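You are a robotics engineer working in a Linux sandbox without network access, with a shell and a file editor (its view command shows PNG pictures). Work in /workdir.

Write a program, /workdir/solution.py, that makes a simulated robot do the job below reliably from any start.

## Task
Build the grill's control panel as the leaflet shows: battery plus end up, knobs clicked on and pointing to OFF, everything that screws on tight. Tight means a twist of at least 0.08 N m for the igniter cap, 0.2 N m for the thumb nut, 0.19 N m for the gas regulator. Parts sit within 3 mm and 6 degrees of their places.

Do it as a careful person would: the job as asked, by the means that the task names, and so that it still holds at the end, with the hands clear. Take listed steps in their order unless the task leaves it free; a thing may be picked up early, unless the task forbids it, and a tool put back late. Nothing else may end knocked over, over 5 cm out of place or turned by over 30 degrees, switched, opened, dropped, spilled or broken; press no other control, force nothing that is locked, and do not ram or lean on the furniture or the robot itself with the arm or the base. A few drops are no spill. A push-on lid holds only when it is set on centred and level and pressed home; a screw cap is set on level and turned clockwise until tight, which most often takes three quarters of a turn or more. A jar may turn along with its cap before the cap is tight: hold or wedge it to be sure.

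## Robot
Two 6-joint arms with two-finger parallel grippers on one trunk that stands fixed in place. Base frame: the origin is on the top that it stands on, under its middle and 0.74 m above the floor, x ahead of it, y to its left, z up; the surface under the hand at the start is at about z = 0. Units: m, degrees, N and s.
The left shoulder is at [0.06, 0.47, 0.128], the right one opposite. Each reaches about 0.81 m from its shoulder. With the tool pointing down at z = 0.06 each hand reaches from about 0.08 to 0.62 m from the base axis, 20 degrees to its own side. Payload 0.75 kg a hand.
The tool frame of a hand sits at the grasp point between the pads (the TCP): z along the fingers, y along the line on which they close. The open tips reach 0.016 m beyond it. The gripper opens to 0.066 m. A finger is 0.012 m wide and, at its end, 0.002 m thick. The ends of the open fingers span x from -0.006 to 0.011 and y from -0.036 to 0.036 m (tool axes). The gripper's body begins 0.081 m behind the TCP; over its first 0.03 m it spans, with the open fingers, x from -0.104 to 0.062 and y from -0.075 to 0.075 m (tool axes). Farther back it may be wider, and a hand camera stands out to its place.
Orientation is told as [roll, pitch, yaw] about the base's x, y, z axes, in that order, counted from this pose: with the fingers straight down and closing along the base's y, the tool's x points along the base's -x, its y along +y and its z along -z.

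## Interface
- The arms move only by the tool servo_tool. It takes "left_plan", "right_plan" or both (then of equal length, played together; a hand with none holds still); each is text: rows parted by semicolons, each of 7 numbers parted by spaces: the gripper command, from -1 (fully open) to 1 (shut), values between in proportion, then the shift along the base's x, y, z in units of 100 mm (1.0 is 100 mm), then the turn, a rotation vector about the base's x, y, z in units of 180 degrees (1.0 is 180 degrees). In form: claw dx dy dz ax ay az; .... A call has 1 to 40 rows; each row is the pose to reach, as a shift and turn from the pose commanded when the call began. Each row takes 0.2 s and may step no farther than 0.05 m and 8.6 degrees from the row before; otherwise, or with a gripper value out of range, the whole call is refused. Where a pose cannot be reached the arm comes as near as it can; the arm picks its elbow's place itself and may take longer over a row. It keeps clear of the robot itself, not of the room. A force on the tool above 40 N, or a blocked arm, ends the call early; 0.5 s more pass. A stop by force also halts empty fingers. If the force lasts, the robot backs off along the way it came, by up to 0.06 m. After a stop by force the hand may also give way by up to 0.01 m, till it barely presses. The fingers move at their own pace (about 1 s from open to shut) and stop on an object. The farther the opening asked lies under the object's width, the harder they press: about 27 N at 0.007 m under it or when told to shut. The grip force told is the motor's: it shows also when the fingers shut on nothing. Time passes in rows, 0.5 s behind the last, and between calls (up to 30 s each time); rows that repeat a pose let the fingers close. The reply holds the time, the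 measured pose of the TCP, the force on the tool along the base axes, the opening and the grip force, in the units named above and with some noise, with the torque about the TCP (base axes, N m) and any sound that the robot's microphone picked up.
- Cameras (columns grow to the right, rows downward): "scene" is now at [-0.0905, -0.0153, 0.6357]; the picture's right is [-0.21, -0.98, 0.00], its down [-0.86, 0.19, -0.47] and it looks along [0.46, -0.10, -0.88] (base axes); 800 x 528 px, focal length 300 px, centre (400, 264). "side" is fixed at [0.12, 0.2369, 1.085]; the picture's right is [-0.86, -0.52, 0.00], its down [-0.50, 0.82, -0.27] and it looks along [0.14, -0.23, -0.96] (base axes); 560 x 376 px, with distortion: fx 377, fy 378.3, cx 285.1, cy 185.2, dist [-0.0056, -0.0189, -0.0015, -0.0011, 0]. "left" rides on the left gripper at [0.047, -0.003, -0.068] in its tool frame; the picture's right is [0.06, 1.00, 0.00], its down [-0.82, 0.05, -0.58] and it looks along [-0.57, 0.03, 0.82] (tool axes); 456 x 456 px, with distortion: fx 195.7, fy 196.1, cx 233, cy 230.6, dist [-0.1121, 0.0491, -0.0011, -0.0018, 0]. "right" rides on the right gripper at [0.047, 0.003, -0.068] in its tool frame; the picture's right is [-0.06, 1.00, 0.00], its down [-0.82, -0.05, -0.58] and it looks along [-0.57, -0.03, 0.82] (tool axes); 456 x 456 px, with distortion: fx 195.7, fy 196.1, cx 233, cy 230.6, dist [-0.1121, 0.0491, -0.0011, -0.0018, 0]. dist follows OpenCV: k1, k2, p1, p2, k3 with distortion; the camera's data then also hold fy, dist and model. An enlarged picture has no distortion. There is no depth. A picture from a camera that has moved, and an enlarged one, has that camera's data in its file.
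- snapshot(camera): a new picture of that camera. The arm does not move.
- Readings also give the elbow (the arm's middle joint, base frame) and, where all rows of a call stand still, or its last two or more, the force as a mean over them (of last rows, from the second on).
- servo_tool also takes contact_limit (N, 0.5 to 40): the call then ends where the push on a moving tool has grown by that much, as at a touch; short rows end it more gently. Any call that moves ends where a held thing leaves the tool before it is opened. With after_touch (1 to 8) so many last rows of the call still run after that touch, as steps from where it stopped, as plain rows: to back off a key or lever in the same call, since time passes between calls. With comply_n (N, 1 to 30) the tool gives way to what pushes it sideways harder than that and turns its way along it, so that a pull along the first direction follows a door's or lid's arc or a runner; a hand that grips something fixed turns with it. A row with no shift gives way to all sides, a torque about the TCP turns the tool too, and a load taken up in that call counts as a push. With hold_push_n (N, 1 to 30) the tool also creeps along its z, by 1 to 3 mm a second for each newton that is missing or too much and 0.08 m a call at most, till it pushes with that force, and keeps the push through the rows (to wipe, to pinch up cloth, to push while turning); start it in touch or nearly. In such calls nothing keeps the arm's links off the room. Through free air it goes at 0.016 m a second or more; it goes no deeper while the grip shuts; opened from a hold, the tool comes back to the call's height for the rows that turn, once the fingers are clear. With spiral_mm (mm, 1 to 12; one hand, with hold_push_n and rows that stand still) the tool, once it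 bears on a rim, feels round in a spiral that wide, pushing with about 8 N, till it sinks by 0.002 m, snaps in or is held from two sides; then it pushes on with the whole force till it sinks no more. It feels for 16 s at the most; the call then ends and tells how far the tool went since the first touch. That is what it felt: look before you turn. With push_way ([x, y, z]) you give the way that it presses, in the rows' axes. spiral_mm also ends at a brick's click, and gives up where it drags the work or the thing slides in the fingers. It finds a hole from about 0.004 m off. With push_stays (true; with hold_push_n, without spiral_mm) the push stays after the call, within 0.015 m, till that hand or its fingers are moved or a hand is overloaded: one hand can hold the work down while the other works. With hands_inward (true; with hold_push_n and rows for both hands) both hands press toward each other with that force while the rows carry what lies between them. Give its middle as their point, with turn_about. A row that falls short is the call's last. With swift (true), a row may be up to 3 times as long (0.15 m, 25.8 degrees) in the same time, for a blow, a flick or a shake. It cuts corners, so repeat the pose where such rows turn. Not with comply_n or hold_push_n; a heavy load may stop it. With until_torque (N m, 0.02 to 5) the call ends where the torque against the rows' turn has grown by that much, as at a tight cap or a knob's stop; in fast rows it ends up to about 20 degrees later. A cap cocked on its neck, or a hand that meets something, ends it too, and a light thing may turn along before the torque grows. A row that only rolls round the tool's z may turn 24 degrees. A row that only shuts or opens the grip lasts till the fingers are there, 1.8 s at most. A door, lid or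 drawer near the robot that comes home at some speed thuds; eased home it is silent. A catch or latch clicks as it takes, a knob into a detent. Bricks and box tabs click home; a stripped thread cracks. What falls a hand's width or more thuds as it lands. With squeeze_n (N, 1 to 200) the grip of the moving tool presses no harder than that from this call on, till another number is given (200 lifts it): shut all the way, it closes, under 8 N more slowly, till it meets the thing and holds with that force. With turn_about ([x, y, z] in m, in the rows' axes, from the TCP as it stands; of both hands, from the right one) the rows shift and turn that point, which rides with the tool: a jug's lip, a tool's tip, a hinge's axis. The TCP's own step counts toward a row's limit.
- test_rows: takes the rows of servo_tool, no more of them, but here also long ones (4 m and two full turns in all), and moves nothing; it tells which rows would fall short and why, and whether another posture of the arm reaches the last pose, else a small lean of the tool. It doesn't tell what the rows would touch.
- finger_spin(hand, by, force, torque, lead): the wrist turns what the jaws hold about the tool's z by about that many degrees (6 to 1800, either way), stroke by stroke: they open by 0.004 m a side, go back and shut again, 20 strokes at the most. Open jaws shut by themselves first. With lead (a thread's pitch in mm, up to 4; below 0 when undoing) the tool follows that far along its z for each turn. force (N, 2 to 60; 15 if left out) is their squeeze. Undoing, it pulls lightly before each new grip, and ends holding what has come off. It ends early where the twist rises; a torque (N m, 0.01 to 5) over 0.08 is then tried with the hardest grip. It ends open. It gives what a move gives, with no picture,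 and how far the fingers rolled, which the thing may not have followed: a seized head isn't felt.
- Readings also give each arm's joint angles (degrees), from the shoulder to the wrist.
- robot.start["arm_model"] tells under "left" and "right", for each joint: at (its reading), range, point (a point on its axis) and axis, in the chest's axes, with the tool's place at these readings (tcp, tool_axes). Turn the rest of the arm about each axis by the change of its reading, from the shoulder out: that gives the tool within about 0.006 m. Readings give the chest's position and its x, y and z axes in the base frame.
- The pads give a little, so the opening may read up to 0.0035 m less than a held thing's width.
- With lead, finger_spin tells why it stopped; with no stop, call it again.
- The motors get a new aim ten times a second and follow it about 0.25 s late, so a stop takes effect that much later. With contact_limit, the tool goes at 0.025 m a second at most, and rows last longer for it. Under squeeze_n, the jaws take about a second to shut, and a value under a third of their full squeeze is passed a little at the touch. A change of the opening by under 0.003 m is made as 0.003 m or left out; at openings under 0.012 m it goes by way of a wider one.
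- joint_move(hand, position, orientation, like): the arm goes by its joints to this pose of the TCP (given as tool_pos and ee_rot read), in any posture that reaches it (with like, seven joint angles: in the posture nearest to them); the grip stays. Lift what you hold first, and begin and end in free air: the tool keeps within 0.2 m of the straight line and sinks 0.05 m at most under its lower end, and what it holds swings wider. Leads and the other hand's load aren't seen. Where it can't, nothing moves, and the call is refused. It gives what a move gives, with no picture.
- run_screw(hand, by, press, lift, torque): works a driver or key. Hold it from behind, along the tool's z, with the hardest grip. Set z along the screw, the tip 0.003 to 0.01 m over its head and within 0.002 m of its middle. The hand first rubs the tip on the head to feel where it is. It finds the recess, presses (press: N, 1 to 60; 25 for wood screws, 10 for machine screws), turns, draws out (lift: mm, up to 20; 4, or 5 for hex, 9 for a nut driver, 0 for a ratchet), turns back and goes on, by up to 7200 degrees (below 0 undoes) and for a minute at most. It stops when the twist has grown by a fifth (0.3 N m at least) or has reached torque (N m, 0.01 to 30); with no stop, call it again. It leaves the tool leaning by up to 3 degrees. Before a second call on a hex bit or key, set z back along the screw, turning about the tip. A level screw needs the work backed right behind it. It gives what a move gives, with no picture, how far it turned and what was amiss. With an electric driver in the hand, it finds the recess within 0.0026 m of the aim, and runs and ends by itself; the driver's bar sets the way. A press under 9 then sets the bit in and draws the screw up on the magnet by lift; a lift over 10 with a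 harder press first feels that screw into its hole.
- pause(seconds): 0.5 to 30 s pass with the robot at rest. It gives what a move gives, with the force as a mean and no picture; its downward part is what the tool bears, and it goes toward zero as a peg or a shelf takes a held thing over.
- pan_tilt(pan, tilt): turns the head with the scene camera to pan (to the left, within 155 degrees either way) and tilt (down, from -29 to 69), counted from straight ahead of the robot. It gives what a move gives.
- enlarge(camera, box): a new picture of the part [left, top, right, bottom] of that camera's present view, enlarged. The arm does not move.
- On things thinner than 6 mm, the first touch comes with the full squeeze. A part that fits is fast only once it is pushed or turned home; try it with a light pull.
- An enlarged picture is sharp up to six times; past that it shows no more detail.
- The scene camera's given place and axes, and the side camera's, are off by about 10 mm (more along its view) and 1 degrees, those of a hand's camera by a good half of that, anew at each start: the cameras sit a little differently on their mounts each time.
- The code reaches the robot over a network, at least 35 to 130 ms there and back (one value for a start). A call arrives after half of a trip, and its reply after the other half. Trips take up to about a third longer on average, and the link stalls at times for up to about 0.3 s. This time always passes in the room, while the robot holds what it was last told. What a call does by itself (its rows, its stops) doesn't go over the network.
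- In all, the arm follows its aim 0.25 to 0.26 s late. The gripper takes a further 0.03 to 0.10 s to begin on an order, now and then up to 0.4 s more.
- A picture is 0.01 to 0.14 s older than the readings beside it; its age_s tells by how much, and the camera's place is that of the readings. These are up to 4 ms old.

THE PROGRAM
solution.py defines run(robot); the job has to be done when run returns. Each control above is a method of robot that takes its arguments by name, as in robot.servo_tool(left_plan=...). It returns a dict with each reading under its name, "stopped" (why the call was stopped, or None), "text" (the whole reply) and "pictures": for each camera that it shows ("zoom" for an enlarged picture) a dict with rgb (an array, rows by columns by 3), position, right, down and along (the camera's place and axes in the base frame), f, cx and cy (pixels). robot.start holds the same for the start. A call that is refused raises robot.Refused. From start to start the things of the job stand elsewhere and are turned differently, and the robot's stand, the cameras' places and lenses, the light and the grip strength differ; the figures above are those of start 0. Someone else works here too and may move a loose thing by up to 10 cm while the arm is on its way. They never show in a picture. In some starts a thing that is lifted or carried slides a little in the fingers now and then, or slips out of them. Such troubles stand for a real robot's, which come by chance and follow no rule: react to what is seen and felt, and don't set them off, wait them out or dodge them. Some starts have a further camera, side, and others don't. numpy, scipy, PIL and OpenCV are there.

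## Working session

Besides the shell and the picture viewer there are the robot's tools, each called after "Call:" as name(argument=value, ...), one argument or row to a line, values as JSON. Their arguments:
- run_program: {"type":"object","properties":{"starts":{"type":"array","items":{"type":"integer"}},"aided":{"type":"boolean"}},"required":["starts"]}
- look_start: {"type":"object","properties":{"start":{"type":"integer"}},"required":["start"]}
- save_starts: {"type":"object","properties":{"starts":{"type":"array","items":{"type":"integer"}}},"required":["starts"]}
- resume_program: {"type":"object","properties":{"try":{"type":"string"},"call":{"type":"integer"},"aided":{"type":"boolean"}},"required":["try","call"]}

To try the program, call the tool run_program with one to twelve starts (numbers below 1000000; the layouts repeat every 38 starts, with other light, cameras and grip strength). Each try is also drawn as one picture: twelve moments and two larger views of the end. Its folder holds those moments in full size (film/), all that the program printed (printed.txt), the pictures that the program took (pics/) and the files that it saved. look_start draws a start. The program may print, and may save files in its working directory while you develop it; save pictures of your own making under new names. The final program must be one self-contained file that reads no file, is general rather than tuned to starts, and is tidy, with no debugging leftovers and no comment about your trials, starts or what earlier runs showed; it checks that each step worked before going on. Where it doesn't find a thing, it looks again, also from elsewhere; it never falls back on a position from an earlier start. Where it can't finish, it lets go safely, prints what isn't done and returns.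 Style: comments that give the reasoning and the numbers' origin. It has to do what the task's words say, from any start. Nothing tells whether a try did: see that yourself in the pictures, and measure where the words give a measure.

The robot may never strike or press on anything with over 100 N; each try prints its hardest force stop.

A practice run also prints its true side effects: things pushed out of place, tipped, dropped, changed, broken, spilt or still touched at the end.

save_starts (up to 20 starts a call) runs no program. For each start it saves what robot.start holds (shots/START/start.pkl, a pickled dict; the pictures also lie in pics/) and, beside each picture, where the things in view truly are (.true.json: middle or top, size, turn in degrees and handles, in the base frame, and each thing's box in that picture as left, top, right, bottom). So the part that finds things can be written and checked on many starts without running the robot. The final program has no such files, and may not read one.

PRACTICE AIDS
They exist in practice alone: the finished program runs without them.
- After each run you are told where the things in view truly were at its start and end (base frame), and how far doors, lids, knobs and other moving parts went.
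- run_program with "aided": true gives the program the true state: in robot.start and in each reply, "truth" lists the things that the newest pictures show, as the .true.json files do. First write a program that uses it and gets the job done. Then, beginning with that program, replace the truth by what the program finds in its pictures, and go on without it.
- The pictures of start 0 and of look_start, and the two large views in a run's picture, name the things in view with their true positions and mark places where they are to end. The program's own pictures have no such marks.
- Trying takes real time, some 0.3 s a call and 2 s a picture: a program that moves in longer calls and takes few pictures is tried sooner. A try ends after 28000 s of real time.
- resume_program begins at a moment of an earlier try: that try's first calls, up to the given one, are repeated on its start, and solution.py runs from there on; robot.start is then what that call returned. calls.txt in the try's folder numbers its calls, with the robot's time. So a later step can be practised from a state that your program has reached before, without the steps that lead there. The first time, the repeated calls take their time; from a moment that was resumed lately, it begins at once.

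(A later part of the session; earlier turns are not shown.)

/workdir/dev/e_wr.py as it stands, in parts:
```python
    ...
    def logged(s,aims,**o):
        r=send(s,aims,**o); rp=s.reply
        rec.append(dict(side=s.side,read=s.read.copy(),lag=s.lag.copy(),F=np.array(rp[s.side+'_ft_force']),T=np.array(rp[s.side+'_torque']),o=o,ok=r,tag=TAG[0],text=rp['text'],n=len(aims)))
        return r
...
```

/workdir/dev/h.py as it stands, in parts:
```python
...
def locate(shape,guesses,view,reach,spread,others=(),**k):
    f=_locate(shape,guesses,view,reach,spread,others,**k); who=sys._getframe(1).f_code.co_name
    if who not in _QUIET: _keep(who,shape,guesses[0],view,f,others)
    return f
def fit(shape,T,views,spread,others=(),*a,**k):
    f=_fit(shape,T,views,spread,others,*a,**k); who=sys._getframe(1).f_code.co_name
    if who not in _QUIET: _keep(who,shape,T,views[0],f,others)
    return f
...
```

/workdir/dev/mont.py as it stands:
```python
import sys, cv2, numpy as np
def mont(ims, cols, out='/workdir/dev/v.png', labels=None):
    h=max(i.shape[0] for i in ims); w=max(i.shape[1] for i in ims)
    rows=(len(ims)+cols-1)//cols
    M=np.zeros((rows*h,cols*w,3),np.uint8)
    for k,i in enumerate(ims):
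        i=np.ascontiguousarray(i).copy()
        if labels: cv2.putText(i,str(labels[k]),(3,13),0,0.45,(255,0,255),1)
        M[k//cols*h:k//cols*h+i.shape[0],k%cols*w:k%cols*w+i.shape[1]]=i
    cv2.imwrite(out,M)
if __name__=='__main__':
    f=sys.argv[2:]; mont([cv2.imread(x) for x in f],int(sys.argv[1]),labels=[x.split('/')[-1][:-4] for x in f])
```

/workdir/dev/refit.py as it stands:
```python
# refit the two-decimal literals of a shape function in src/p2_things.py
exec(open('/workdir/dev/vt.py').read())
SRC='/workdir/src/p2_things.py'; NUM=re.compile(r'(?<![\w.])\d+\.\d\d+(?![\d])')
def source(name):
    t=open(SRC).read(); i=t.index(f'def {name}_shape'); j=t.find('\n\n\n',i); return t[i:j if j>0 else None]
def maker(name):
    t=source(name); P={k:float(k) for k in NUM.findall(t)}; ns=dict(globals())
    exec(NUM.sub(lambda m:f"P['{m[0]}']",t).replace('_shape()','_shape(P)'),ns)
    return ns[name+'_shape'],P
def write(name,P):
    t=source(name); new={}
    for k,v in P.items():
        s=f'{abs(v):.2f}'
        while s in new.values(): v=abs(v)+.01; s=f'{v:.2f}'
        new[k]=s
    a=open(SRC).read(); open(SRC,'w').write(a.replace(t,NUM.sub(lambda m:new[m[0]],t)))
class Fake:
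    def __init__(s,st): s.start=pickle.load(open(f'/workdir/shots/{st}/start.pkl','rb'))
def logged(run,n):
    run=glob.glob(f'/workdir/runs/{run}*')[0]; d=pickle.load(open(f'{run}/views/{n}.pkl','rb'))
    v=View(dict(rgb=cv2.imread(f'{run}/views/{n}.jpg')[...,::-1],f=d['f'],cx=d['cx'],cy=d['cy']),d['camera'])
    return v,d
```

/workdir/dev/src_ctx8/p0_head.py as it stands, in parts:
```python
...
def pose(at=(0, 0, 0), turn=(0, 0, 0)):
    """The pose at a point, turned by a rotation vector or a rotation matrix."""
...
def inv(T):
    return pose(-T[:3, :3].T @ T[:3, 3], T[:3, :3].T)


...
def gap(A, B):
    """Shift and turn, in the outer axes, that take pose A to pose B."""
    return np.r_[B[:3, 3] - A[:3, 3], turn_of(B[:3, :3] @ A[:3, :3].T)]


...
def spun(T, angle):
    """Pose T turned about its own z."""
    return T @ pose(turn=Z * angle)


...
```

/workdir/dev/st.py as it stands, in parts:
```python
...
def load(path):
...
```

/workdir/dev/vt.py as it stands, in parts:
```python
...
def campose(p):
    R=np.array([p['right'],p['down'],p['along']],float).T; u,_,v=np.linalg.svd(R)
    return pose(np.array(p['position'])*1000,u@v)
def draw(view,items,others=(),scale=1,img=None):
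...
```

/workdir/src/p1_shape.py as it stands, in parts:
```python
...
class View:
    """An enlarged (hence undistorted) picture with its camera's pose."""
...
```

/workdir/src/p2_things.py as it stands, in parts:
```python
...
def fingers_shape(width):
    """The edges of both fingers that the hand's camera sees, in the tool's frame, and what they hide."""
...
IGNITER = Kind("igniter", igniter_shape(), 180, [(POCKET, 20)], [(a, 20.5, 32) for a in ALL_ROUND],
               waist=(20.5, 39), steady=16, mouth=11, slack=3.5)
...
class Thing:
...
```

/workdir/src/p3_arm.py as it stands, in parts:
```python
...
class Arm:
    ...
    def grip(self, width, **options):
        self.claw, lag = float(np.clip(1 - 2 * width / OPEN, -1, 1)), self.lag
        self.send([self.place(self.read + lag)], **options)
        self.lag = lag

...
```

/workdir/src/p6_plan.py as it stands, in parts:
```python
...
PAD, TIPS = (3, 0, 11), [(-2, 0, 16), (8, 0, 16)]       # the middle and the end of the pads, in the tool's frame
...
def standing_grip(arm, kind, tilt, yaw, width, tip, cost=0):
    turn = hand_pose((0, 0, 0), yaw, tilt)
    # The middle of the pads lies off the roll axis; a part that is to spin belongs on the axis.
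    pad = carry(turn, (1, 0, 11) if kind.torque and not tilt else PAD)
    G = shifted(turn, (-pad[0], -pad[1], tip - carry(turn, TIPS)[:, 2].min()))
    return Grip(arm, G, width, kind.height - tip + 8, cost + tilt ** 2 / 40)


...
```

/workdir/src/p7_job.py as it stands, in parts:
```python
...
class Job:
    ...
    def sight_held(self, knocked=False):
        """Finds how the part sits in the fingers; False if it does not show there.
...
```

View /workdir/dev/v.png

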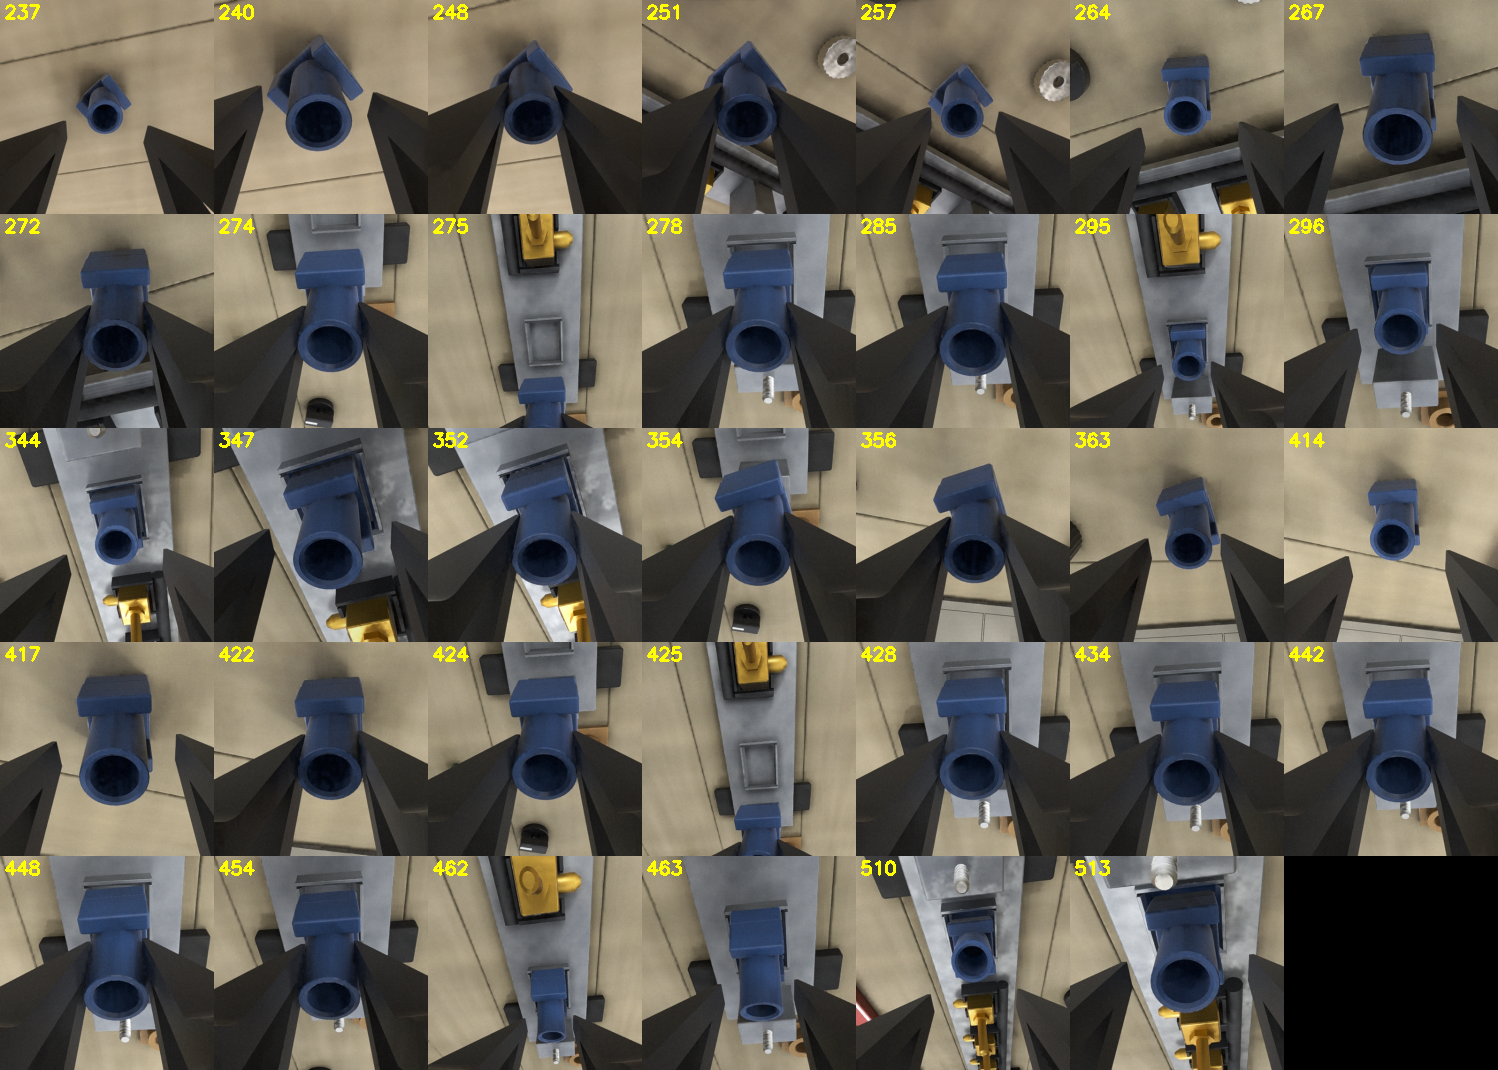

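```bash
cd /workdir && echo '{"steps":4}' > dev/cfg.json; cat dev/lg.sh; cat dev/sv.py; cat dev/st.py
```

```text
#!/bin/bash
# lg.sh RUNPREFIX [from] [to] : the log without the single fits
awk -v a=${2:-0} -v b=${3:-99999} '{n=substr($1,2)+0} /^\[/{on=(n>=a&&n<=b)} on' /workdir/runs/$1*/log.txt | grep -Ev "${V:- v[0-9]+ | c [lr] }" | grep -v SURVEY | sed 's/  */ /g' | cut -c1-${W:-330}
# sv.py RUN cols n1 n2 ... : overlay pictures of logged fits
import sys,pickle,glob,cv2,numpy as np
sys.path.insert(0,'/workdir/dev')
from mont import mont
run=glob.glob(f'/workdir/runs/{sys.argv[1]}*')[0]; ims=[]; lab=[]
for n in sys.argv[3:]:
    raw=n.endswith('r'); n=n.rstrip('r')
    im=cv2.imread(f'{run}/views/{n}.jpg'); d=pickle.load(open(f'{run}/views/{n}.pkl','rb'))
    if not raw:
        for a,ok in zip(d['px'],d['ok']): cv2.circle(im,(int(a[0]*16),int(a[1]*16)),9,(0,255,0) if ok else (255,0,255),-1,cv2.LINE_AA,4)
    ims.append(im); lab.append(f"{n} {d['who']} {d['sup']:.2f}")
mont(ims,int(sys.argv[2]),labels=lab)
# load a saved state offline
exec(open('/workdir/dev/refit.py').read())
KINDS={k.name:k for k in LEAFLET_ORDER+[STAND]}
def load(path):
    d=pickle.load(open('/workdir/runs/'+path,'rb'))
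    class R: start=d['start']
    j=Job(R); b=j.bench
    b.manifold,b.leaflet=d['manifold'],d['leaflet']; b.loose=[Thing(KINDS[n],T) for n,T in d['loose']]; b.mounted=[Thing(KINDS[n],T) for n,T in d['mounted']]
    for t in b.mounted: b.work=Shape().add(b.work,pose()).add(t.kind.shape,t.T)
    for a,v in zip(b.arms,d['arms']): a.__dict__.update(v)
    b.head.told,b.head.mount=d['head']
    return j
```

Call:
run_program(
  starts=[40],
  aided=true,
)

```text
start 40: the program ran to its end; ended at 480 s after 452 calls; force stops 0; side effects: none; picture: runs/043_start40/film.png
truly, at the start (base frame, m): gas manifold middle [0.325, -0.086, 0.036], turned -91.0 degrees; gas valve middle [0.078, 0.336, 0.031], turned 116.0 degrees; knob bezel middle [0.096, -0.022, 0.007], turned 15.0 degrees; gas valve middle [0.161, 0.149, 0.031], turned 119.0 degrees; knob bezel middle [0.232, 0.199, 0.007], turned -96.0 degrees; gas valve middle [0.523, 0.284, 0.031], turned 3.0 degrees; knob bezel middle [0.446, 0.171, 0.007], turned 143.0 degrees; spark igniter middle [0.297, 0.41, 0.026], turned -59.0 degrees; igniter battery middle [0.216, -0.348, 0.025], turned -132.0 degrees; front panel middle [0.473, -0.08, 0.007], turned -90.0 degrees; burner knob middle [0.215, -0.115, 0.013], turned 35.0 degrees; burner knob middle [0.149, -0.203, 0.013], turned -117.0 degrees; burner knob middle [0.284, -0.453, 0.013], turned 72.0 degrees; thumb nut middle [0.093, -0.254, 0.008], turned 114.0 degrees; thumb nut middle [0.202, 0.007, 0.008], turned 78.0 degrees; igniter cap middle [0.461, -0.408, 0.015], turned -48.0 degrees
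truly, at the end (base frame, m): gas manifold middle [0.325, -0.086, 0.036], turned -91.0 degrees; gas valve middle [0.331, -0.153, 0.051], turned -91.0 degrees; knob bezel middle [0.096, -0.022, 0.007], turned 15.0 degrees; gas valve middle [0.333, -0.092, 0.051], turned -91.0 degrees; knob bezel middle [0.232, 0.199, 0.007], turned -96.0 degrees; gas valve middle [0.334, -0.03, 0.051], turned -91.0 degrees; knob bezel middle [0.446, 0.171, 0.007], turned 143.0 degrees; spark igniter middle [0.324, -0.219, 0.046], turned -91.0 degrees; igniter battery middle [0.216, -0.348, 0.025], turned -132.0 degrees; front panel middle [0.473, -0.08, 0.007], turned -90.0 degrees; burner knob middle [0.215, -0.115, 0.013], turned 35.0 degrees; burner knob middle [0.149, -0.203, 0.013], turned -117.0 degrees; burner knob middle [0.284, -0.453, 0.013], turned 72.0 degrees; thumb nut middle [0.093, -0.254, 0.008], turned 114.0 degrees; thumb nut middle [0.202, 0.007, 0.008], turned 78.0 degrees; igniter cap middle [0.461, -0.408, 0.015], turned -48.0 degrees
! 148 there is no clear way for the left arm
! 195 there is no clear way for the left arm
! 244 there is no clear way for the left arm
! 323 the right arm stopped: stopped in row 4 (right hand): the held thing left the tool; the commanded pose is now the measured one
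All parts are mounted.
mounted 4 cpu 125 wall 382
```

```bash
cd /workdir && W=220 dev/lg.sh 043 120 460
```

```text
[128] held True [-0.1 0. -1.3 0.1 -0.2 -0.1] w 21.2 true-est [-2.2 2.9 -0.7] 0
[128] picked w 21.2 F 32.9 hold-nominal [-0.1 0. -1.3 0.1 -0.2 -0.1]
[128] ALIGN [ 5. 0. 20.] q [ -62.4 49.8 46.3 -7.8 70.8 -149.4]
[130] held True [-0.1 0.1 -1.2 0. -0.1 -0. ] w 21.2 true-est [ 2.1 -3.2 0.2] 1
[132] aligned [ 0.1 -1.6 27.4 0.3 0.1 0.2] hold-nominal [-0.1 0.1 -1.2 0. -0.1 -0. ] TRUE [ 6.9 7.1 80. ] foot 48 yaw 1 tilt 0
[134] held True [-0. 0.1 -1.4 0. -0.2 -0.2] w 21.2 true-est [ 1.5 -3.7 0.4] 0
[137] hover [-0.7 -0.3 -0.5 -0. 0.2 0.1] el 44.65 TRUE [ 4.9 6.1 67. ] foot 36 yaw 0 tilt 0
[140] lowered -0.78 [ 0.6 -0.6 -0.8 -0.2 -0.1 -0.1] F [ 1.7 -3.2 8.1] TRUE [ 5.9 7.1 51. ] foot 20 yaw 0 tilt 0
[140] SUNK valve True
[145] inspected [ 0.3 0.5 -0.2 -0.3 0.2 -0.6] misfit 0.75
[145] MOUNTED valve TRUE [ 5.9 8.1 51. ] foot 20 yaw 0 tilt 0
[145] STATE 2 t None
[147] PICK valve left final False cost 93.54 w 21.5 [ 82.9 342.5 -0.8] tilt 0.18 q [-75.3 -17.2 151. -3. 60.9 -9.1]
[148] SETBACK there is no clear way for the left arm TRUE [-417.6 -254.3 31. ] foot 0 yaw -153 tilt 0
[148] RECOVER
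[192] riddles [[342.0, -321.0], [473.0, 12.0], [472.0, -51.0], [472.0, -112.0], [471.0, -179.0], [473.0, 12.0], [472.0, -112.0], [473.0, -50.0]] missing []
[194] PICK valve left final False cost 92.86 w 21.5 [ 82.9 342.5 -0.8] tilt 0.14 q [-75.2 -17.1 151. -3.1 60.9 -9.1]
[195] SETBACK there is no clear way for the left arm TRUE [-417.6 -254.3 31. ] foot 0 yaw -153 tilt 0
[195] RECOVER
[241] riddles [[342.0, -321.0], [343.0, -321.0], [339.0, -327.0], [339.0, -326.0], [473.0, 12.0], [473.0, -51.0], [472.0, -112.0], [471.0, -178.0], [282.0, 55.0], [473.0, -51.0], [473.0, 12.0], [472.0, -112.0]] missing [
[243] PICK valve left final False cost 93.05 w 21.5 [ 82.8 342.5 -0.8] tilt 0.16 q [-75.2 -17.2 151. -3.1 60.9 -9.2]
[244] SETBACK there is no clear way for the left arm TRUE [-417.6 -254.3 31. ] foot 0 yaw -153 tilt 0
[244] RECOVER
[287] riddles [[17.0, -360.0], [474.0, 12.0], [473.0, -51.0], [472.0, -112.0], [471.0, -179.0], [472.0, -50.0], [474.0, 12.0], [472.0, -112.0]] missing []
[289] PICK valve left final False cost 92.93 w 21.5 [ 82.9 342.4 -0.6] tilt 0.15 q [-75.2 -17.1 150.9 -3.1 60.9 -9.1]
[299] held True [-0.7 0.1 -0.5 0.1 0. 0.1] w 21.2 true-est [-0.9 2.9 -0.6] 0
[300] picked w 21.2 F 33.1 hold-nominal [-0.7 0.1 -0.5 0.1 0. 0.1]
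[300] SETDOWN [240. -40. 0.] tilt 0.0
[302] held True [-0.9 0. -0.6 0.1 0. -0.1] w 21.2 true-est [-3.5 -1.5 -0.9] 1
[308] set [ 0.1 0.5 -1.2 -0.3 0.6 -0.2] tilt 0.64 TRUE [-36.6 -81.7 31. ] foot 0 yaw -89 tilt 0
[311] PICK valve right final True cost 23.76 w 21.5 [240.1 -39.5 -1.2] tilt 0.64 q [66.8 29.3 86.2 0.4 65. 66.8]
[322] held True [ 0.1 -0.2 -1.4 -0. 0. -0.2] w 21.2 true-est [-2.2 -0. -1.7] 1
[322] picked w 21.2 F 33.4 hold-nominal [ 0.1 -0.2 -1.4 -0. 0. -0.2]
[322] ALIGN [67. -0. 20.] q [ 51.1 18. 100.7 0. 61.3 -37.5]
[323] ! servo_tool {} (right hand): the held thing left the tool; the commanded pose {}
[323] SETBACK the right arm stopped: stopped in row 4 (right hand): the held thing left the tool; the commanded pose is now the measured one TRUE [-37.6 -78.7 31. ] foot 0 yaw -92 tilt 0
[323] RECOVER
[369] riddles [[343.0, -321.0], [343.0, -321.0], [474.0, 12.0], [473.0, -51.0], [472.0, -113.0], [471.0, -179.0], [474.0, 12.0], [281.0, 57.0], [473.0, -51.0], [472.0, -113.0]] missing []
[371] PICK valve right final True cost 23.24 w 21.5 [243.9 -39.8 -0.7] tilt 0.59 q [66.6 29.5 85.8 -0.2 65.3 71.6]
[382] held True [-0. -0.2 -1.4 -0.1 -0.3 -0.7] w 21.2 true-est [-3.1 -0.3 -0.8] 0
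[382] picked w 21.2 F 32.9 hold-nominal [-0. -0.2 -1.4 -0.1 -0.3 -0.7]
[382] ALIGN [67. -0. 20.] q [ 51.2 18.2 100.5 -0.3 61.5 -36.8]
[384] held True [ 0.1 0.1 -1.6 -0.4 -0.4 0. ] w 21.2 true-est [ 1.9 -4.5 0.5] 1
[386] aligned [ 0.1 -0.8 32.9 0.4 -0.2 -0.1] hold-nominal [ 0.1 0.1 -1.6 -0.4 -0.4 0. ] TRUE [67.9 6.2 84. ] foot 53 yaw 0 tilt 1
[388] held True [-0. 0.1 -1.6 -0.3 -0.5 -0. ] w 21.2 true-est [ 2.1 -3.6 0.6] 0
[389] hover [-0.3 0.1 0.7 0.4 0.3 0.1] el 99.31 TRUE [66.9 7.2 68. ] foot 36 yaw 1 tilt 1
[392] lowered 0.11 [ 0.1 -0.4 0.1 0.2 -0.2 -0.2] F [-1.7 -0.9 15.6] TRUE [66.9 6.2 51. ] foot 20 yaw 0 tilt 0
[392] SUNK valve True
[397] inspected [-0.2 -0.6 0.4 0.3 -0.1 0.4] misfit 0.51
[397] MOUNTED valve TRUE [66.9 7.2 51. ] foot 20 yaw 0 tilt 0
[397] STATE 3 t None
[400] PICK igniter left final False cost 36.47 w 20.5 [297.1 412.6 -1.2] tilt 0.29 q [-13.9 -5.8 134.1 0.3 56.5 0.1]
[411] held True [ 0.1 0. -0.6 0.1 -0.2 -0.1] w 19.4 true-est [-2.6 -1.7 -2. ] 0
[411] picked w 19.4 F 32.9 hold-nominal [ 0.1 0. -0.6 0.1 -0.2 -0.1]
[411] SETDOWN [240. -40. 0.] tilt 0.0
[413] held True [ 0. 0.1 -0.7 -0. -0.1 0. ] w 19.4 true-est [-3. -3.1 -0.5] 1
[419] set [ 1.6 -0.2 0.1 -0.1 -0.2 0.3] tilt 0.19 TRUE [-42.6 -80.8 26. ] foot 0 yaw 62 tilt 0
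[422] PICK igniter right final True cost 11.44 w 20.5 [241.6 -40.2 0.1] tilt 0.19 q [66.8 27.4 85.8 -0.2 66.8 81.6]
[434] held True [ 0.5 -0.1 0.1 -0.2 0.5 -0.1] w 19.4 true-est [-3.4 0.3 -1.1] 0
[434] picked w 19.4 F 33.2 hold-nominal [ 0.5 -0.1 0.1 -0.2 0.5 -0.1]
[434] ALIGN [133. 0. 20.] q [ 44.1 7.9 111.8 -0.3 60.6 120.5]
[436] held True [ 0.6 -0.1 0.1 -0.1 0.5 -0. ] w 19.4 true-est [-1.6 4.9 -0. ] 1
[438] aligned [-0.1 -0.4 33. 0.3 -0.4 -0.2] hold-nominal [ 0.6 -0.1 0.1 -0.1 0.5 -0. ] TRUE [132. 0.3 80. ] foot 54 yaw 0 tilt 0
[440] held True [ 0.6 -0.2 0.2 0. 0.6 -0.3] w 19.4 true-est [-1. 3.4 0.9] 1
[443] hover [-0.2 -0. 0.2 0. 0.3 -0. ] el 110.19 TRUE [131. 0.3 62. ] foot 35 yaw 0 tilt 1
[446] lowered -1.48 [ 1. -1. -1.5 -0.2 0.1 0. ] F [ 0. -1.8 14.9] TRUE [132. 1.3 46. ] foot 20 yaw 0 tilt 1
[446] SUNK igniter True
[451] inspected [-0.7 0.8 -0.3 0.2 0.2 0.1] misfit 0.33
[451] MOUNTED igniter TRUE [133. 1.3 46. ] foot 20 yaw 0 tilt 0
[451] STATE 4 t None
```

```bash
cd /workdir && cat dev/refit.py; cat runs/042_start40/pics/296_zoom.json | head -40 | tr -d '\n '; echo; grep -h -A1 "inspected" runs/04[01]*/log.txt | grep -B1 "igniter " | grep -v "cap" | grep -B1 -E "MOUNTED igniter TRUE|SETBACK" | cut -c1-150
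```

```text
# refit the two-decimal literals of a shape function in src/p2_things.py
exec(open('/workdir/dev/vt.py').read())
SRC='/workdir/src/p2_things.py'; NUM=re.compile(r'(?<![\w.])\d+\.\d\d+(?![\d])')
def source(name):
    t=open(SRC).read(); i=t.index(f'def {name}_shape'); j=t.find('\n\n\n',i); return t[i:j if j>0 else None]
def maker(name):
    t=source(name); P={k:float(k) for k in NUM.findall(t)}; ns=dict(globals())
    exec(NUM.sub(lambda m:f"P['{m[0]}']",t).replace('_shape()','_shape(P)'),ns)
    return ns[name+'_shape'],P
def write(name,P):
    t=source(name); new={}
    for k,v in P.items():
        s=f'{abs(v):.2f}'
        while s in new.values(): v=abs(v)+.01; s=f'{v:.2f}'
        new[k]=s
    a=open(SRC).read(); open(SRC,'w').write(a.replace(t,NUM.sub(lambda m:new[m[0]],t)))
class Fake:
    def __init__(s,st): s.start=pickle.load(open(f'/workdir/shots/{st}/start.pkl','rb'))
def logged(run,n):
    run=glob.glob(f'/workdir/runs/{run}*')[0]; d=pickle.load(open(f'{run}/views/{n}.pkl','rb'))
    v=View(dict(rgb=cv2.imread(f'{run}/views/{n}.jpg')[...,::-1],f=d['f'],cx=d['cx'],cy=d['cy']),d['camera'])
    return v,d
{"position":[0.3266,-0.1742,0.1577],"right":[0.9916,-0.1267,0.0227],"down":[-0.1178,-0.8214,0.5581],"along":[-0.0521,-0.5561,-0.8295],"f":551.3,"cx":261.6,"cy":317.3,"age_s":0.116}
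[350]  inspected [ 0.7 -0.  -0.6  0.3 -0.1 -1. ] misfit 1.03
[350]  MOUNTED igniter TRUE [134.   0.  46.] foot 20 yaw 0 tilt 0
--
[201]  inspected [ 0.9 -0.3 -0.5  0.  -0.1  0.1] misfit 0.14
[201]  MOUNTED igniter TRUE [134.  -1.  46.] foot 20 yaw 0 tilt 0
--
[238]  inspected [ 0.4 -0.3 -0.8  0.1  0.1 -0.1] misfit 0.18
[238]  MOUNTED igniter TRUE [133.7   0.   46. ] foot 20 yaw -180 tilt 0
--
[232]  inspected [-0.5  0.7 -0.6  0.2  0.1  0.6] misfit 0.63
[232]  MOUNTED igniter TRUE [132.1   1.4  46. ] foot 20 yaw -180 tilt 0
--
[343]  inspected [ 0.8 -0.1  0.7  0.2 -0.   0. ] misfit 0.18
[343]  MOUNTED igniter TRUE [134.   0.  46.] foot 20 yaw 0 tilt 0
--
[236]  inspected [ 0.6 -0.2 -0.9 -0.3  0.4  0.2] misfit 0.55
[236]  MOUNTED igniter TRUE [133.1   0.6  46. ] foot 20 yaw -180 tilt 0
--
[228]  inspected [-0.6  0.8 -0.3  0.3  0.2  0.4] misfit 0.54
[228]  MOUNTED igniter TRUE [132.1   0.4  46. ] foot 20 yaw -180 tilt 0
--
[257]  inspected [ 0.7  0.3 -0.6  0.1  0.2  0.3] misfit 0.4
[257]  MOUNTED igniter TRUE [133.1  -0.4  46. ] foot 20 yaw 0 tilt 0
--
[198]  inspected [ 0.8  0.3 -0.4  0.1  0.   1. ] misfit 1.04
[198]  MOUNTED igniter TRUE [133.1   0.4  46. ] foot 20 yaw 0 tilt 0
--
[261]  inspected [ 0.2 -0.6 -0.4 -0.2  0.1 -0.3] misfit 0.37
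[261]  MOUNTED igniter TRUE [133.    0.3  46. ] foot 20 yaw 179 tilt 0
--
[287]  inspected [ 0.8 -0.2 -0.8  0.1 -0.1 -5.2] misfit 5.21
[287] SETBACK the igniter does not sit in its place TRUE [134.4   0.6  46. ] foot 20 yaw -180 tilt 0
--
[374]  inspected [ 0.4 -0.2 -0.8  0.1  0.   0.4] misfit 0.44
[374]  MOUNTED igniter TRUE [133.4   0.7  46. ] foot 20 yaw -180 tilt 0
--
[288]  inspected [ 0.1 -0.1 -0.7 -0.4  0.5 -0.1] misfit 0.67
[288]  MOUNTED igniter TRUE [132.5   0.4  46. ] foot 20 yaw -180 tilt 0
--
[224]  inspected [ 0.5  0.2 -0.5  0.1 -0.   0.1] misfit 0.16
[224]  MOUNTED igniter TRUE [134.1   0.7  46. ] foot 20 yaw 1 tilt 0
--
[186]  inspected [ 0.6 -0.1 -0.9  0.3 -0.1 -0.4] misfit 0.51
[186]  MOUNTED igniter TRUE [133.1  -1.4  46. ] foot 20 yaw -1 tilt 0
--
[217]  inspected [ 0.8  0.2 -0.4  0.2 -0.2 -0.1] misfit 0.3
[217]  MOUNTED igniter TRUE [134.   0.  46.] foot 20 yaw 0 tilt 0
```

```bash
cd /workdir && V=" c [lr] " W=150 dev/lg.sh 041_start18 283 287; cat dev/vt.py | head -30; cat dev/mont.py
```

```text
[286] v54 sight_work sup 0.83 922 moved [-0.3 0.5 0.6 0.2 0.1 0.1]
[287] v55 inspect sup 0.82 366 moved [-0.1 -0.8 -0.8 -0.1 -0.1 -5.2]
[287] v56 inspect sup 0.66 403 moved [-0.1 -1. -2.6 0.2 -0.1 -5.7]
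[287] v57 inspect sup 0.53 421 moved [-0. -1.1 -3.1 0.2 -0.3 -5.7]
[287] v58 inspect sup 0.66 402 moved [ 0.3 -1.6 -1.7 -0.5 -0.6 -4.6]
[287] v59 inspect sup 0.49 438 moved [ 0.3 -1.4 -1.3 -0.2 -0.8 -4.5]
[287] inspected [ 0.8 -0.2 -0.8 0.1 -0.1 -5.2] misfit 5.21
[287] SETBACK the igniter does not sit in its place TRUE [134.4 0.6 46. ] foot 20 yaw -180 tilt 0
[287] RECOVER
# dev helpers: load the source parts into one namespace
import glob, pickle, sys, time, re
sys.path.insert(0,'/workdir/dev')
from mont import mont
for _f in sorted(glob.glob('/workdir/src/p*.py')):
    exec(compile(open(_f).read(),_f,'exec'))
np.set_printoptions(precision=2,suppress=True,linewidth=170)
def campose(p):
    R=np.array([p['right'],p['down'],p['along']],float).T; u,_,v=np.linalg.svd(R)
    return pose(np.array(p['position'])*1000,u@v)
def draw(view,items,others=(),scale=1,img=None):
    im=cv2.resize(view.rgb[...,::-1],None,fx=scale,fy=scale,interpolation=cv2.INTER_CUBIC) if img is None else img
    im=np.ascontiguousarray(im)
    for shape,T in items:
        p,t,_=view.outline(shape,T,others)
        if not len(p): continue
        px,n=view.across(T,p,t); off,cl=view.find_edges(px,n,2)
        for a,o,c in zip(px,off,cl):
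            a=(a+.5)*scale-.5
            cv2.circle(im,(int(a[0]*16),int(a[1]*16)),14,(0,255,0) if abs(o)<1.6 and c>.25 else (255,0,255),-1,cv2.LINE_AA,4)
    return im
def bundle(make,P,views,poses,spread,reaches,free=None,sig=1.0,verbose=True,others=None):
    names=list(free or P); P=dict(P); P0=dict(P); poses=list(poses); exp=list(poses); K=len(names)
    for reach in reaches:
        cache={}
        def get(key):
            if key not in cache:
                mk=(lambda Q:make(Q)) if key is None else (lambda Q:make(Q,key))
                S=mk(P); Sd=[]
                for n in names:
import sys, cv2, numpy as np
def mont(ims, cols, out='/workdir/dev/v.png', labels=None):
    h=max(i.shape[0] for i in ims); w=max(i.shape[1] for i in ims)
    rows=(len(ims)+cols-1)//cols
    M=np.zeros((rows*h,cols*w,3),np.uint8)
    for k,i in enumerate(ims):
        i=np.ascontiguousarray(i).copy()
        if labels: cv2.putText(i,str(labels[k]),(3,13),0,0.45,(255,0,255),1)
        M[k//cols*h:k//cols*h+i.shape[0],k%cols*w:k%cols*w+i.shape[1]]=i
    cv2.imwrite(out,M)
if __name__=='__main__':
    f=sys.argv[2:]; mont([cv2.imread(x) for x in f],int(sys.argv[1]),labels=[x.split('/')[-1][:-4] for x in f])
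```

```bash
cd /workdir && cat > dev/t60.py <<'E'
exec(open('/workdir/dev/st.py').read())
v,d=logged('041_start18',55)
ims=[]
oth=[(fingers_shape(round(d['width'])),d['tool'],1.5)]
for T in (d['guess'],d['T']):
    im=draw(v,[(IGNITER.shape,T)],oth,scale=2); ims.append(im[100:800,150:750])
ims.append(cv2.resize(v.rgb[...,::-1],None,fx=2,fy=2,interpolation=cv2.INTER_CUBIC)[100:800,150:750])
ims[-1]=cv2.convertScaleAbs(ims[-1],alpha=1.8)
mont(ims,3)
for yaw in (-6,-3,0,3):
  for dx in (0,1):
    f=fit(IGNITER.shape,spun(d['guess'],yaw)@pose((dx,0,0)),[v],(0.7,0.7,2,.5,.5,4),oth,expected=d['guess']); print(yaw,dx,round(f.support,2),gap(d['guess'],f.T))
E
python3 dev/t60.py
```

```text
-6 0 0.61 [-0.12 -1.05  1.74 -0.12 -0.06 -5.77]
-6 1 0.61 [-0.13 -1.04  1.77 -0.12 -0.04 -5.76]
-3 0 0.68 [-0.06 -0.41  1.96  0.64 -0.15 -0.26]
-3 1 0.62 [-0.09 -1.02  1.77 -0.1  -0.1  -5.6 ]
0 0 0.73 [-0.03 -0.01  0.15  0.93 -0.22 -0.34]
0 1 0.67 [-0.06 -0.41  1.96  0.65 -0.15 -0.26]
3 0 0.79 [-0.05  0.11 -0.65  0.9  -0.15 -0.68]
3 1 0.67 [-0.02 -0.34  1.65  0.76 -0.22 -0.28]
```

View /workdir/dev/v.png

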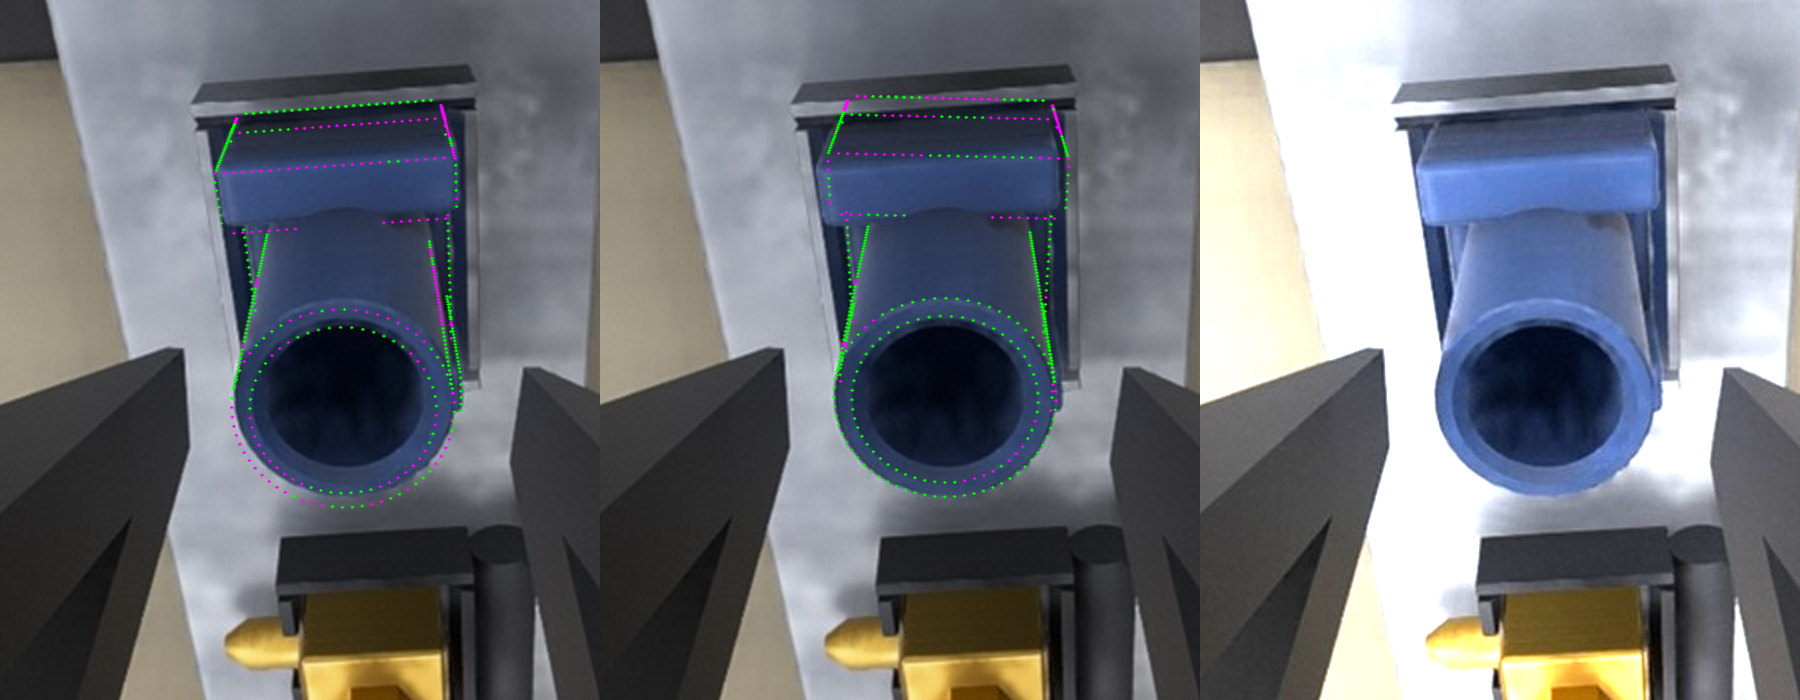

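```bash
cd /workdir && cat > dev/t61.py <<'E'
exec(open('/workdir/dev/st.py').read())
import json
def pic(run,n):
    p=json.load(open(f'/workdir/runs/{run}/pics/{n:03d}_zoom.json')); p['rgb']=cv2.imread(f'/workdir/runs/{run}/pics/{n:03d}_zoom.png')[...,::-1]
    return View(p,campose(p))
if __name__=='__main__':
    ims=[];lab=[]
    for n in (278,285,296,428,434,442,448,454):
        v=pic('042_start40',n); ims.append(cv2.convertScaleAbs(v.rgb[...,::-1],alpha=1.5)); lab.append(n)
    mont(ims,4,labels=lab)
E
python3 dev/t61.py; sed -n 380,425p runs/042_start40/calls.txt | tr '\n' ';' | sed 's/servo_tool/S/g'
```

```text
380 458.6 s enlarge;381 459.6 s S;382 460.8 s S;383 462.4 s S;384 462.5 s enlarge;385 467.4 s S;386 467.5 s enlarge;387 468.1 s enlarge;388 470.2 s S;389 472.4 s S;390 472.4 s enlarge;391 475.2 s S;392 476.9 s S;393 478.5 s S;394 479.5 s S;395 482.9 s S;396 483.0 s enlarge;397 485.9 s S;398 488.7 s S;399 490.5 s S;400 491.9 s S;401 493.0 s S;402 496.8 s S;403 496.8 s enlarge;404 499.1 s S;405 500.9 s S;406 502.5 s S;407 503.5 s S;408 506.9 s S;409 507.0 s enlarge;410 509.5 s S;411 511.3 s S;412 512.3 s S;413 515.7 s S;414 515.8 s enlarge;415 518.3 s S;416 521.0 s S;417 522.8 s S;418 524.4 s S;419 525.4 s S;420 526.4 s S;421 528.0 s S;422 528.0 s enlarge;423 528.2 s enlarge;424 531.8 s S;425 531.9 s enlarge;
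```

View /workdir/dev/v.png

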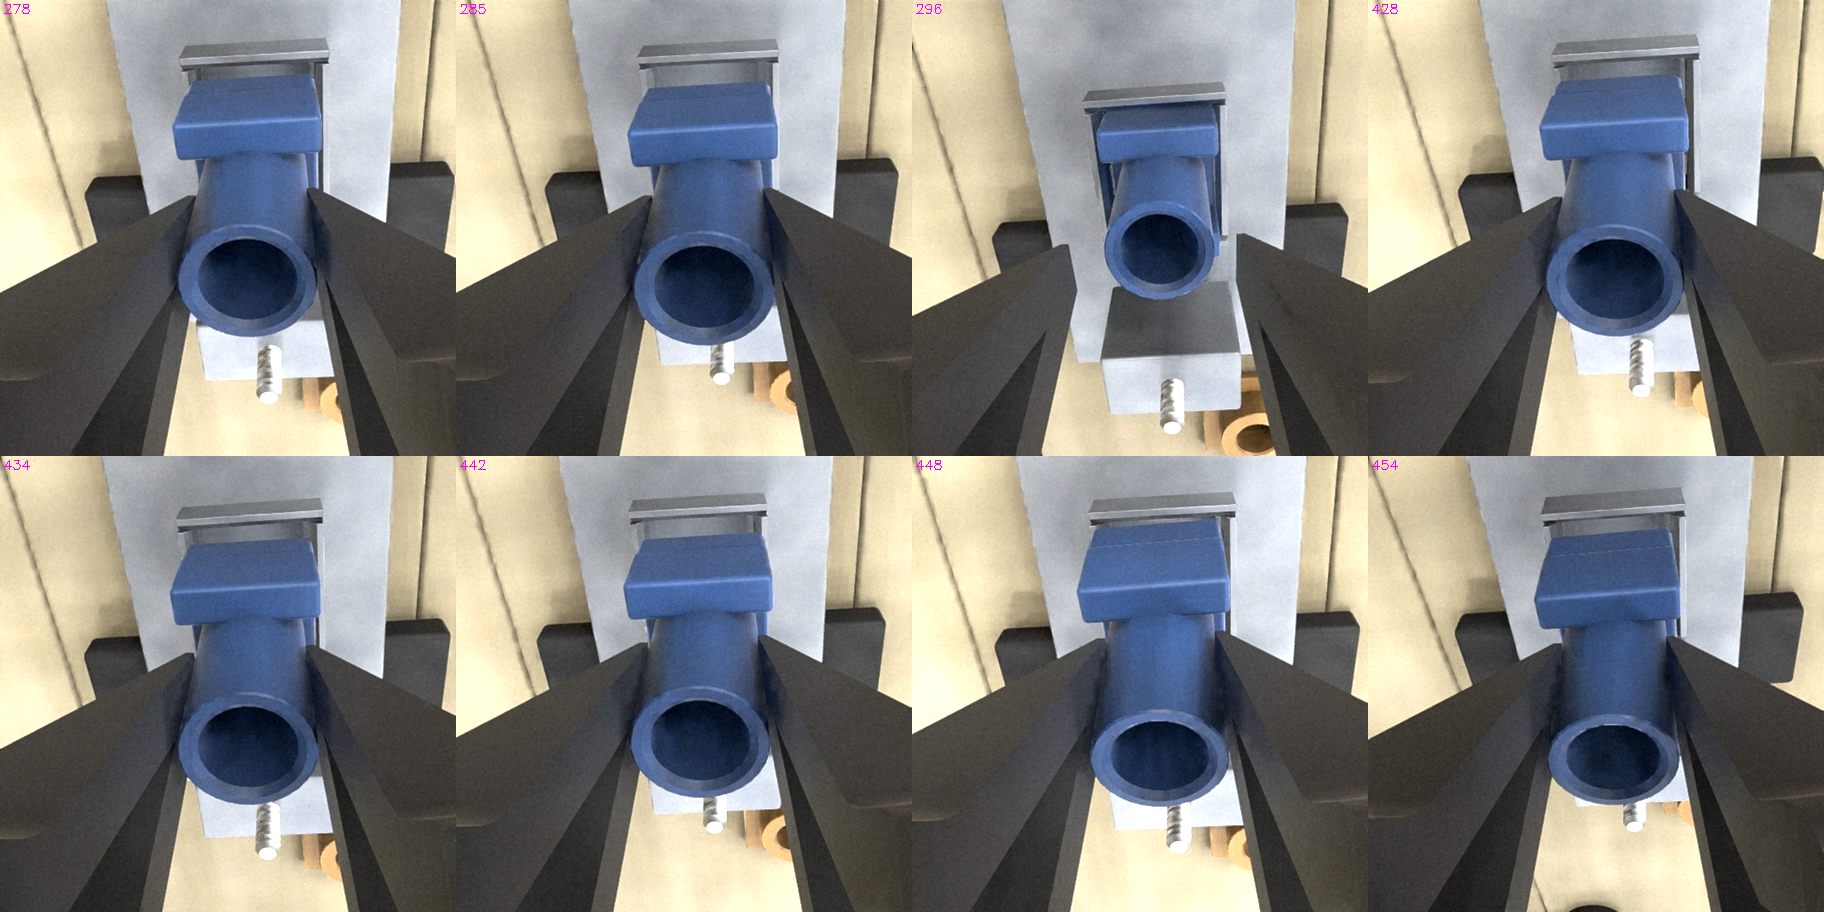

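```bash
cd /workdir && cat > dev/t62.py <<'E'
exec(open('/workdir/dev/t61.py').read().split("if __name__")[0])
j=load('043_start40/state3.pkl'); arm=j.arm=j.bench.arms[1]; arm.width=19.4
j.thing=Thing(IGNITER,pose()); j.grip=standing_grip(arm,IGNITER,0,0,20.5,32)
ims=[];lab=[]
for seq in ((272,274,278,285),(422,424,428,434,442,448,454)):
    v=pic('042_start40',seq[0]); v.camera=arm.mount; fi=[(fingers_shape(19),pose(),1.5)]
    f=locate(IGNITER.shape,[inv(j.grip.G)],v,5,(.7,.3,.7,.5,.5,5),fi); j.hold=j.gripped=f.T; print('first',f.support,gap(inv(j.grip.G),f.T))
    for k,n in enumerate(seq):
        v=pic('042_start40',n); arm.look=lambda *a,**k:v
        r=j.sight_held(knocked=k>2); print(n,r,gap(inv(j.grip.G),j.hold))
        for piv in range(-20,9,4):
            T=pose(Z*PAD[2],Y*piv)@pose(Z*-PAD[2])@f.T
            g=locate(IGNITER.shape,[T],v,3,(1.5,.3,1.5,.5,2,1),fi); print('     ',piv,round(g.support,2),gap(f.T,g.T)) if k>2 and g.support>.7 else 0
        if k>2 or n==428: ims.append(draw(v,[(IGNITER.shape,j.hold)],fi)); lab.append(n)
mont(ims,3,labels=lab)
E
python3 dev/t62.py
```

```text
first 0.764837384223938 [ 0.38  0.05 -0.6  -0.34  0.41  0.03]
272 True [ 0.41  0.12 -0.63 -0.43  0.45 -0.05]
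274 True [ 0.36  0.05 -0.48 -0.32  0.54  0.22]
278 True [ 0.32  0.18 -0.29 -0.44  0.64  0.08]
285 True [-0.72 -0.12 -2.01 -0.01 -0.6   0.  ]
      0 0.72 [-1.31 -0.19 -0.76  0.33 -0.38  0.29]
first 0.7388123273849487 [ 0.21 -0.06  0.1  -0.08  0.02 -0.11]
422 True [ 0.2  -0.07  0.22 -0.08  0.25 -0.12]
424 True [ 0.54  0.06  0.   -0.2   0.32 -0.14]
428 True [ 0.37  0.05 -0.24 -0.14 -0.09  0.07]
434 True [-0.88 -0.3  -1.24  0.37  0.63  0.26]
      0 0.72 [-1.13 -0.22 -1.17  0.39  0.72  0.28]
442 True [-1.26 -0.4  -2.51  0.51 -0.18  0.18]
      0 0.77 [-1.41 -0.24 -2.97  0.46 -0.54  0.05]
448 True [ 1.63 -0.36 -4.02  0.54  6.87 -0.39]
      4 0.71 [ 0.97 -0.59 -2.88 -0.44  5.92  0.07]
454 True [ 2.02 -0.31 -4.3   0.39  7.56 -0.49]
      8 0.76 [ 1.79 -0.37 -4.1   0.57  7.84 -0.2 ]
```

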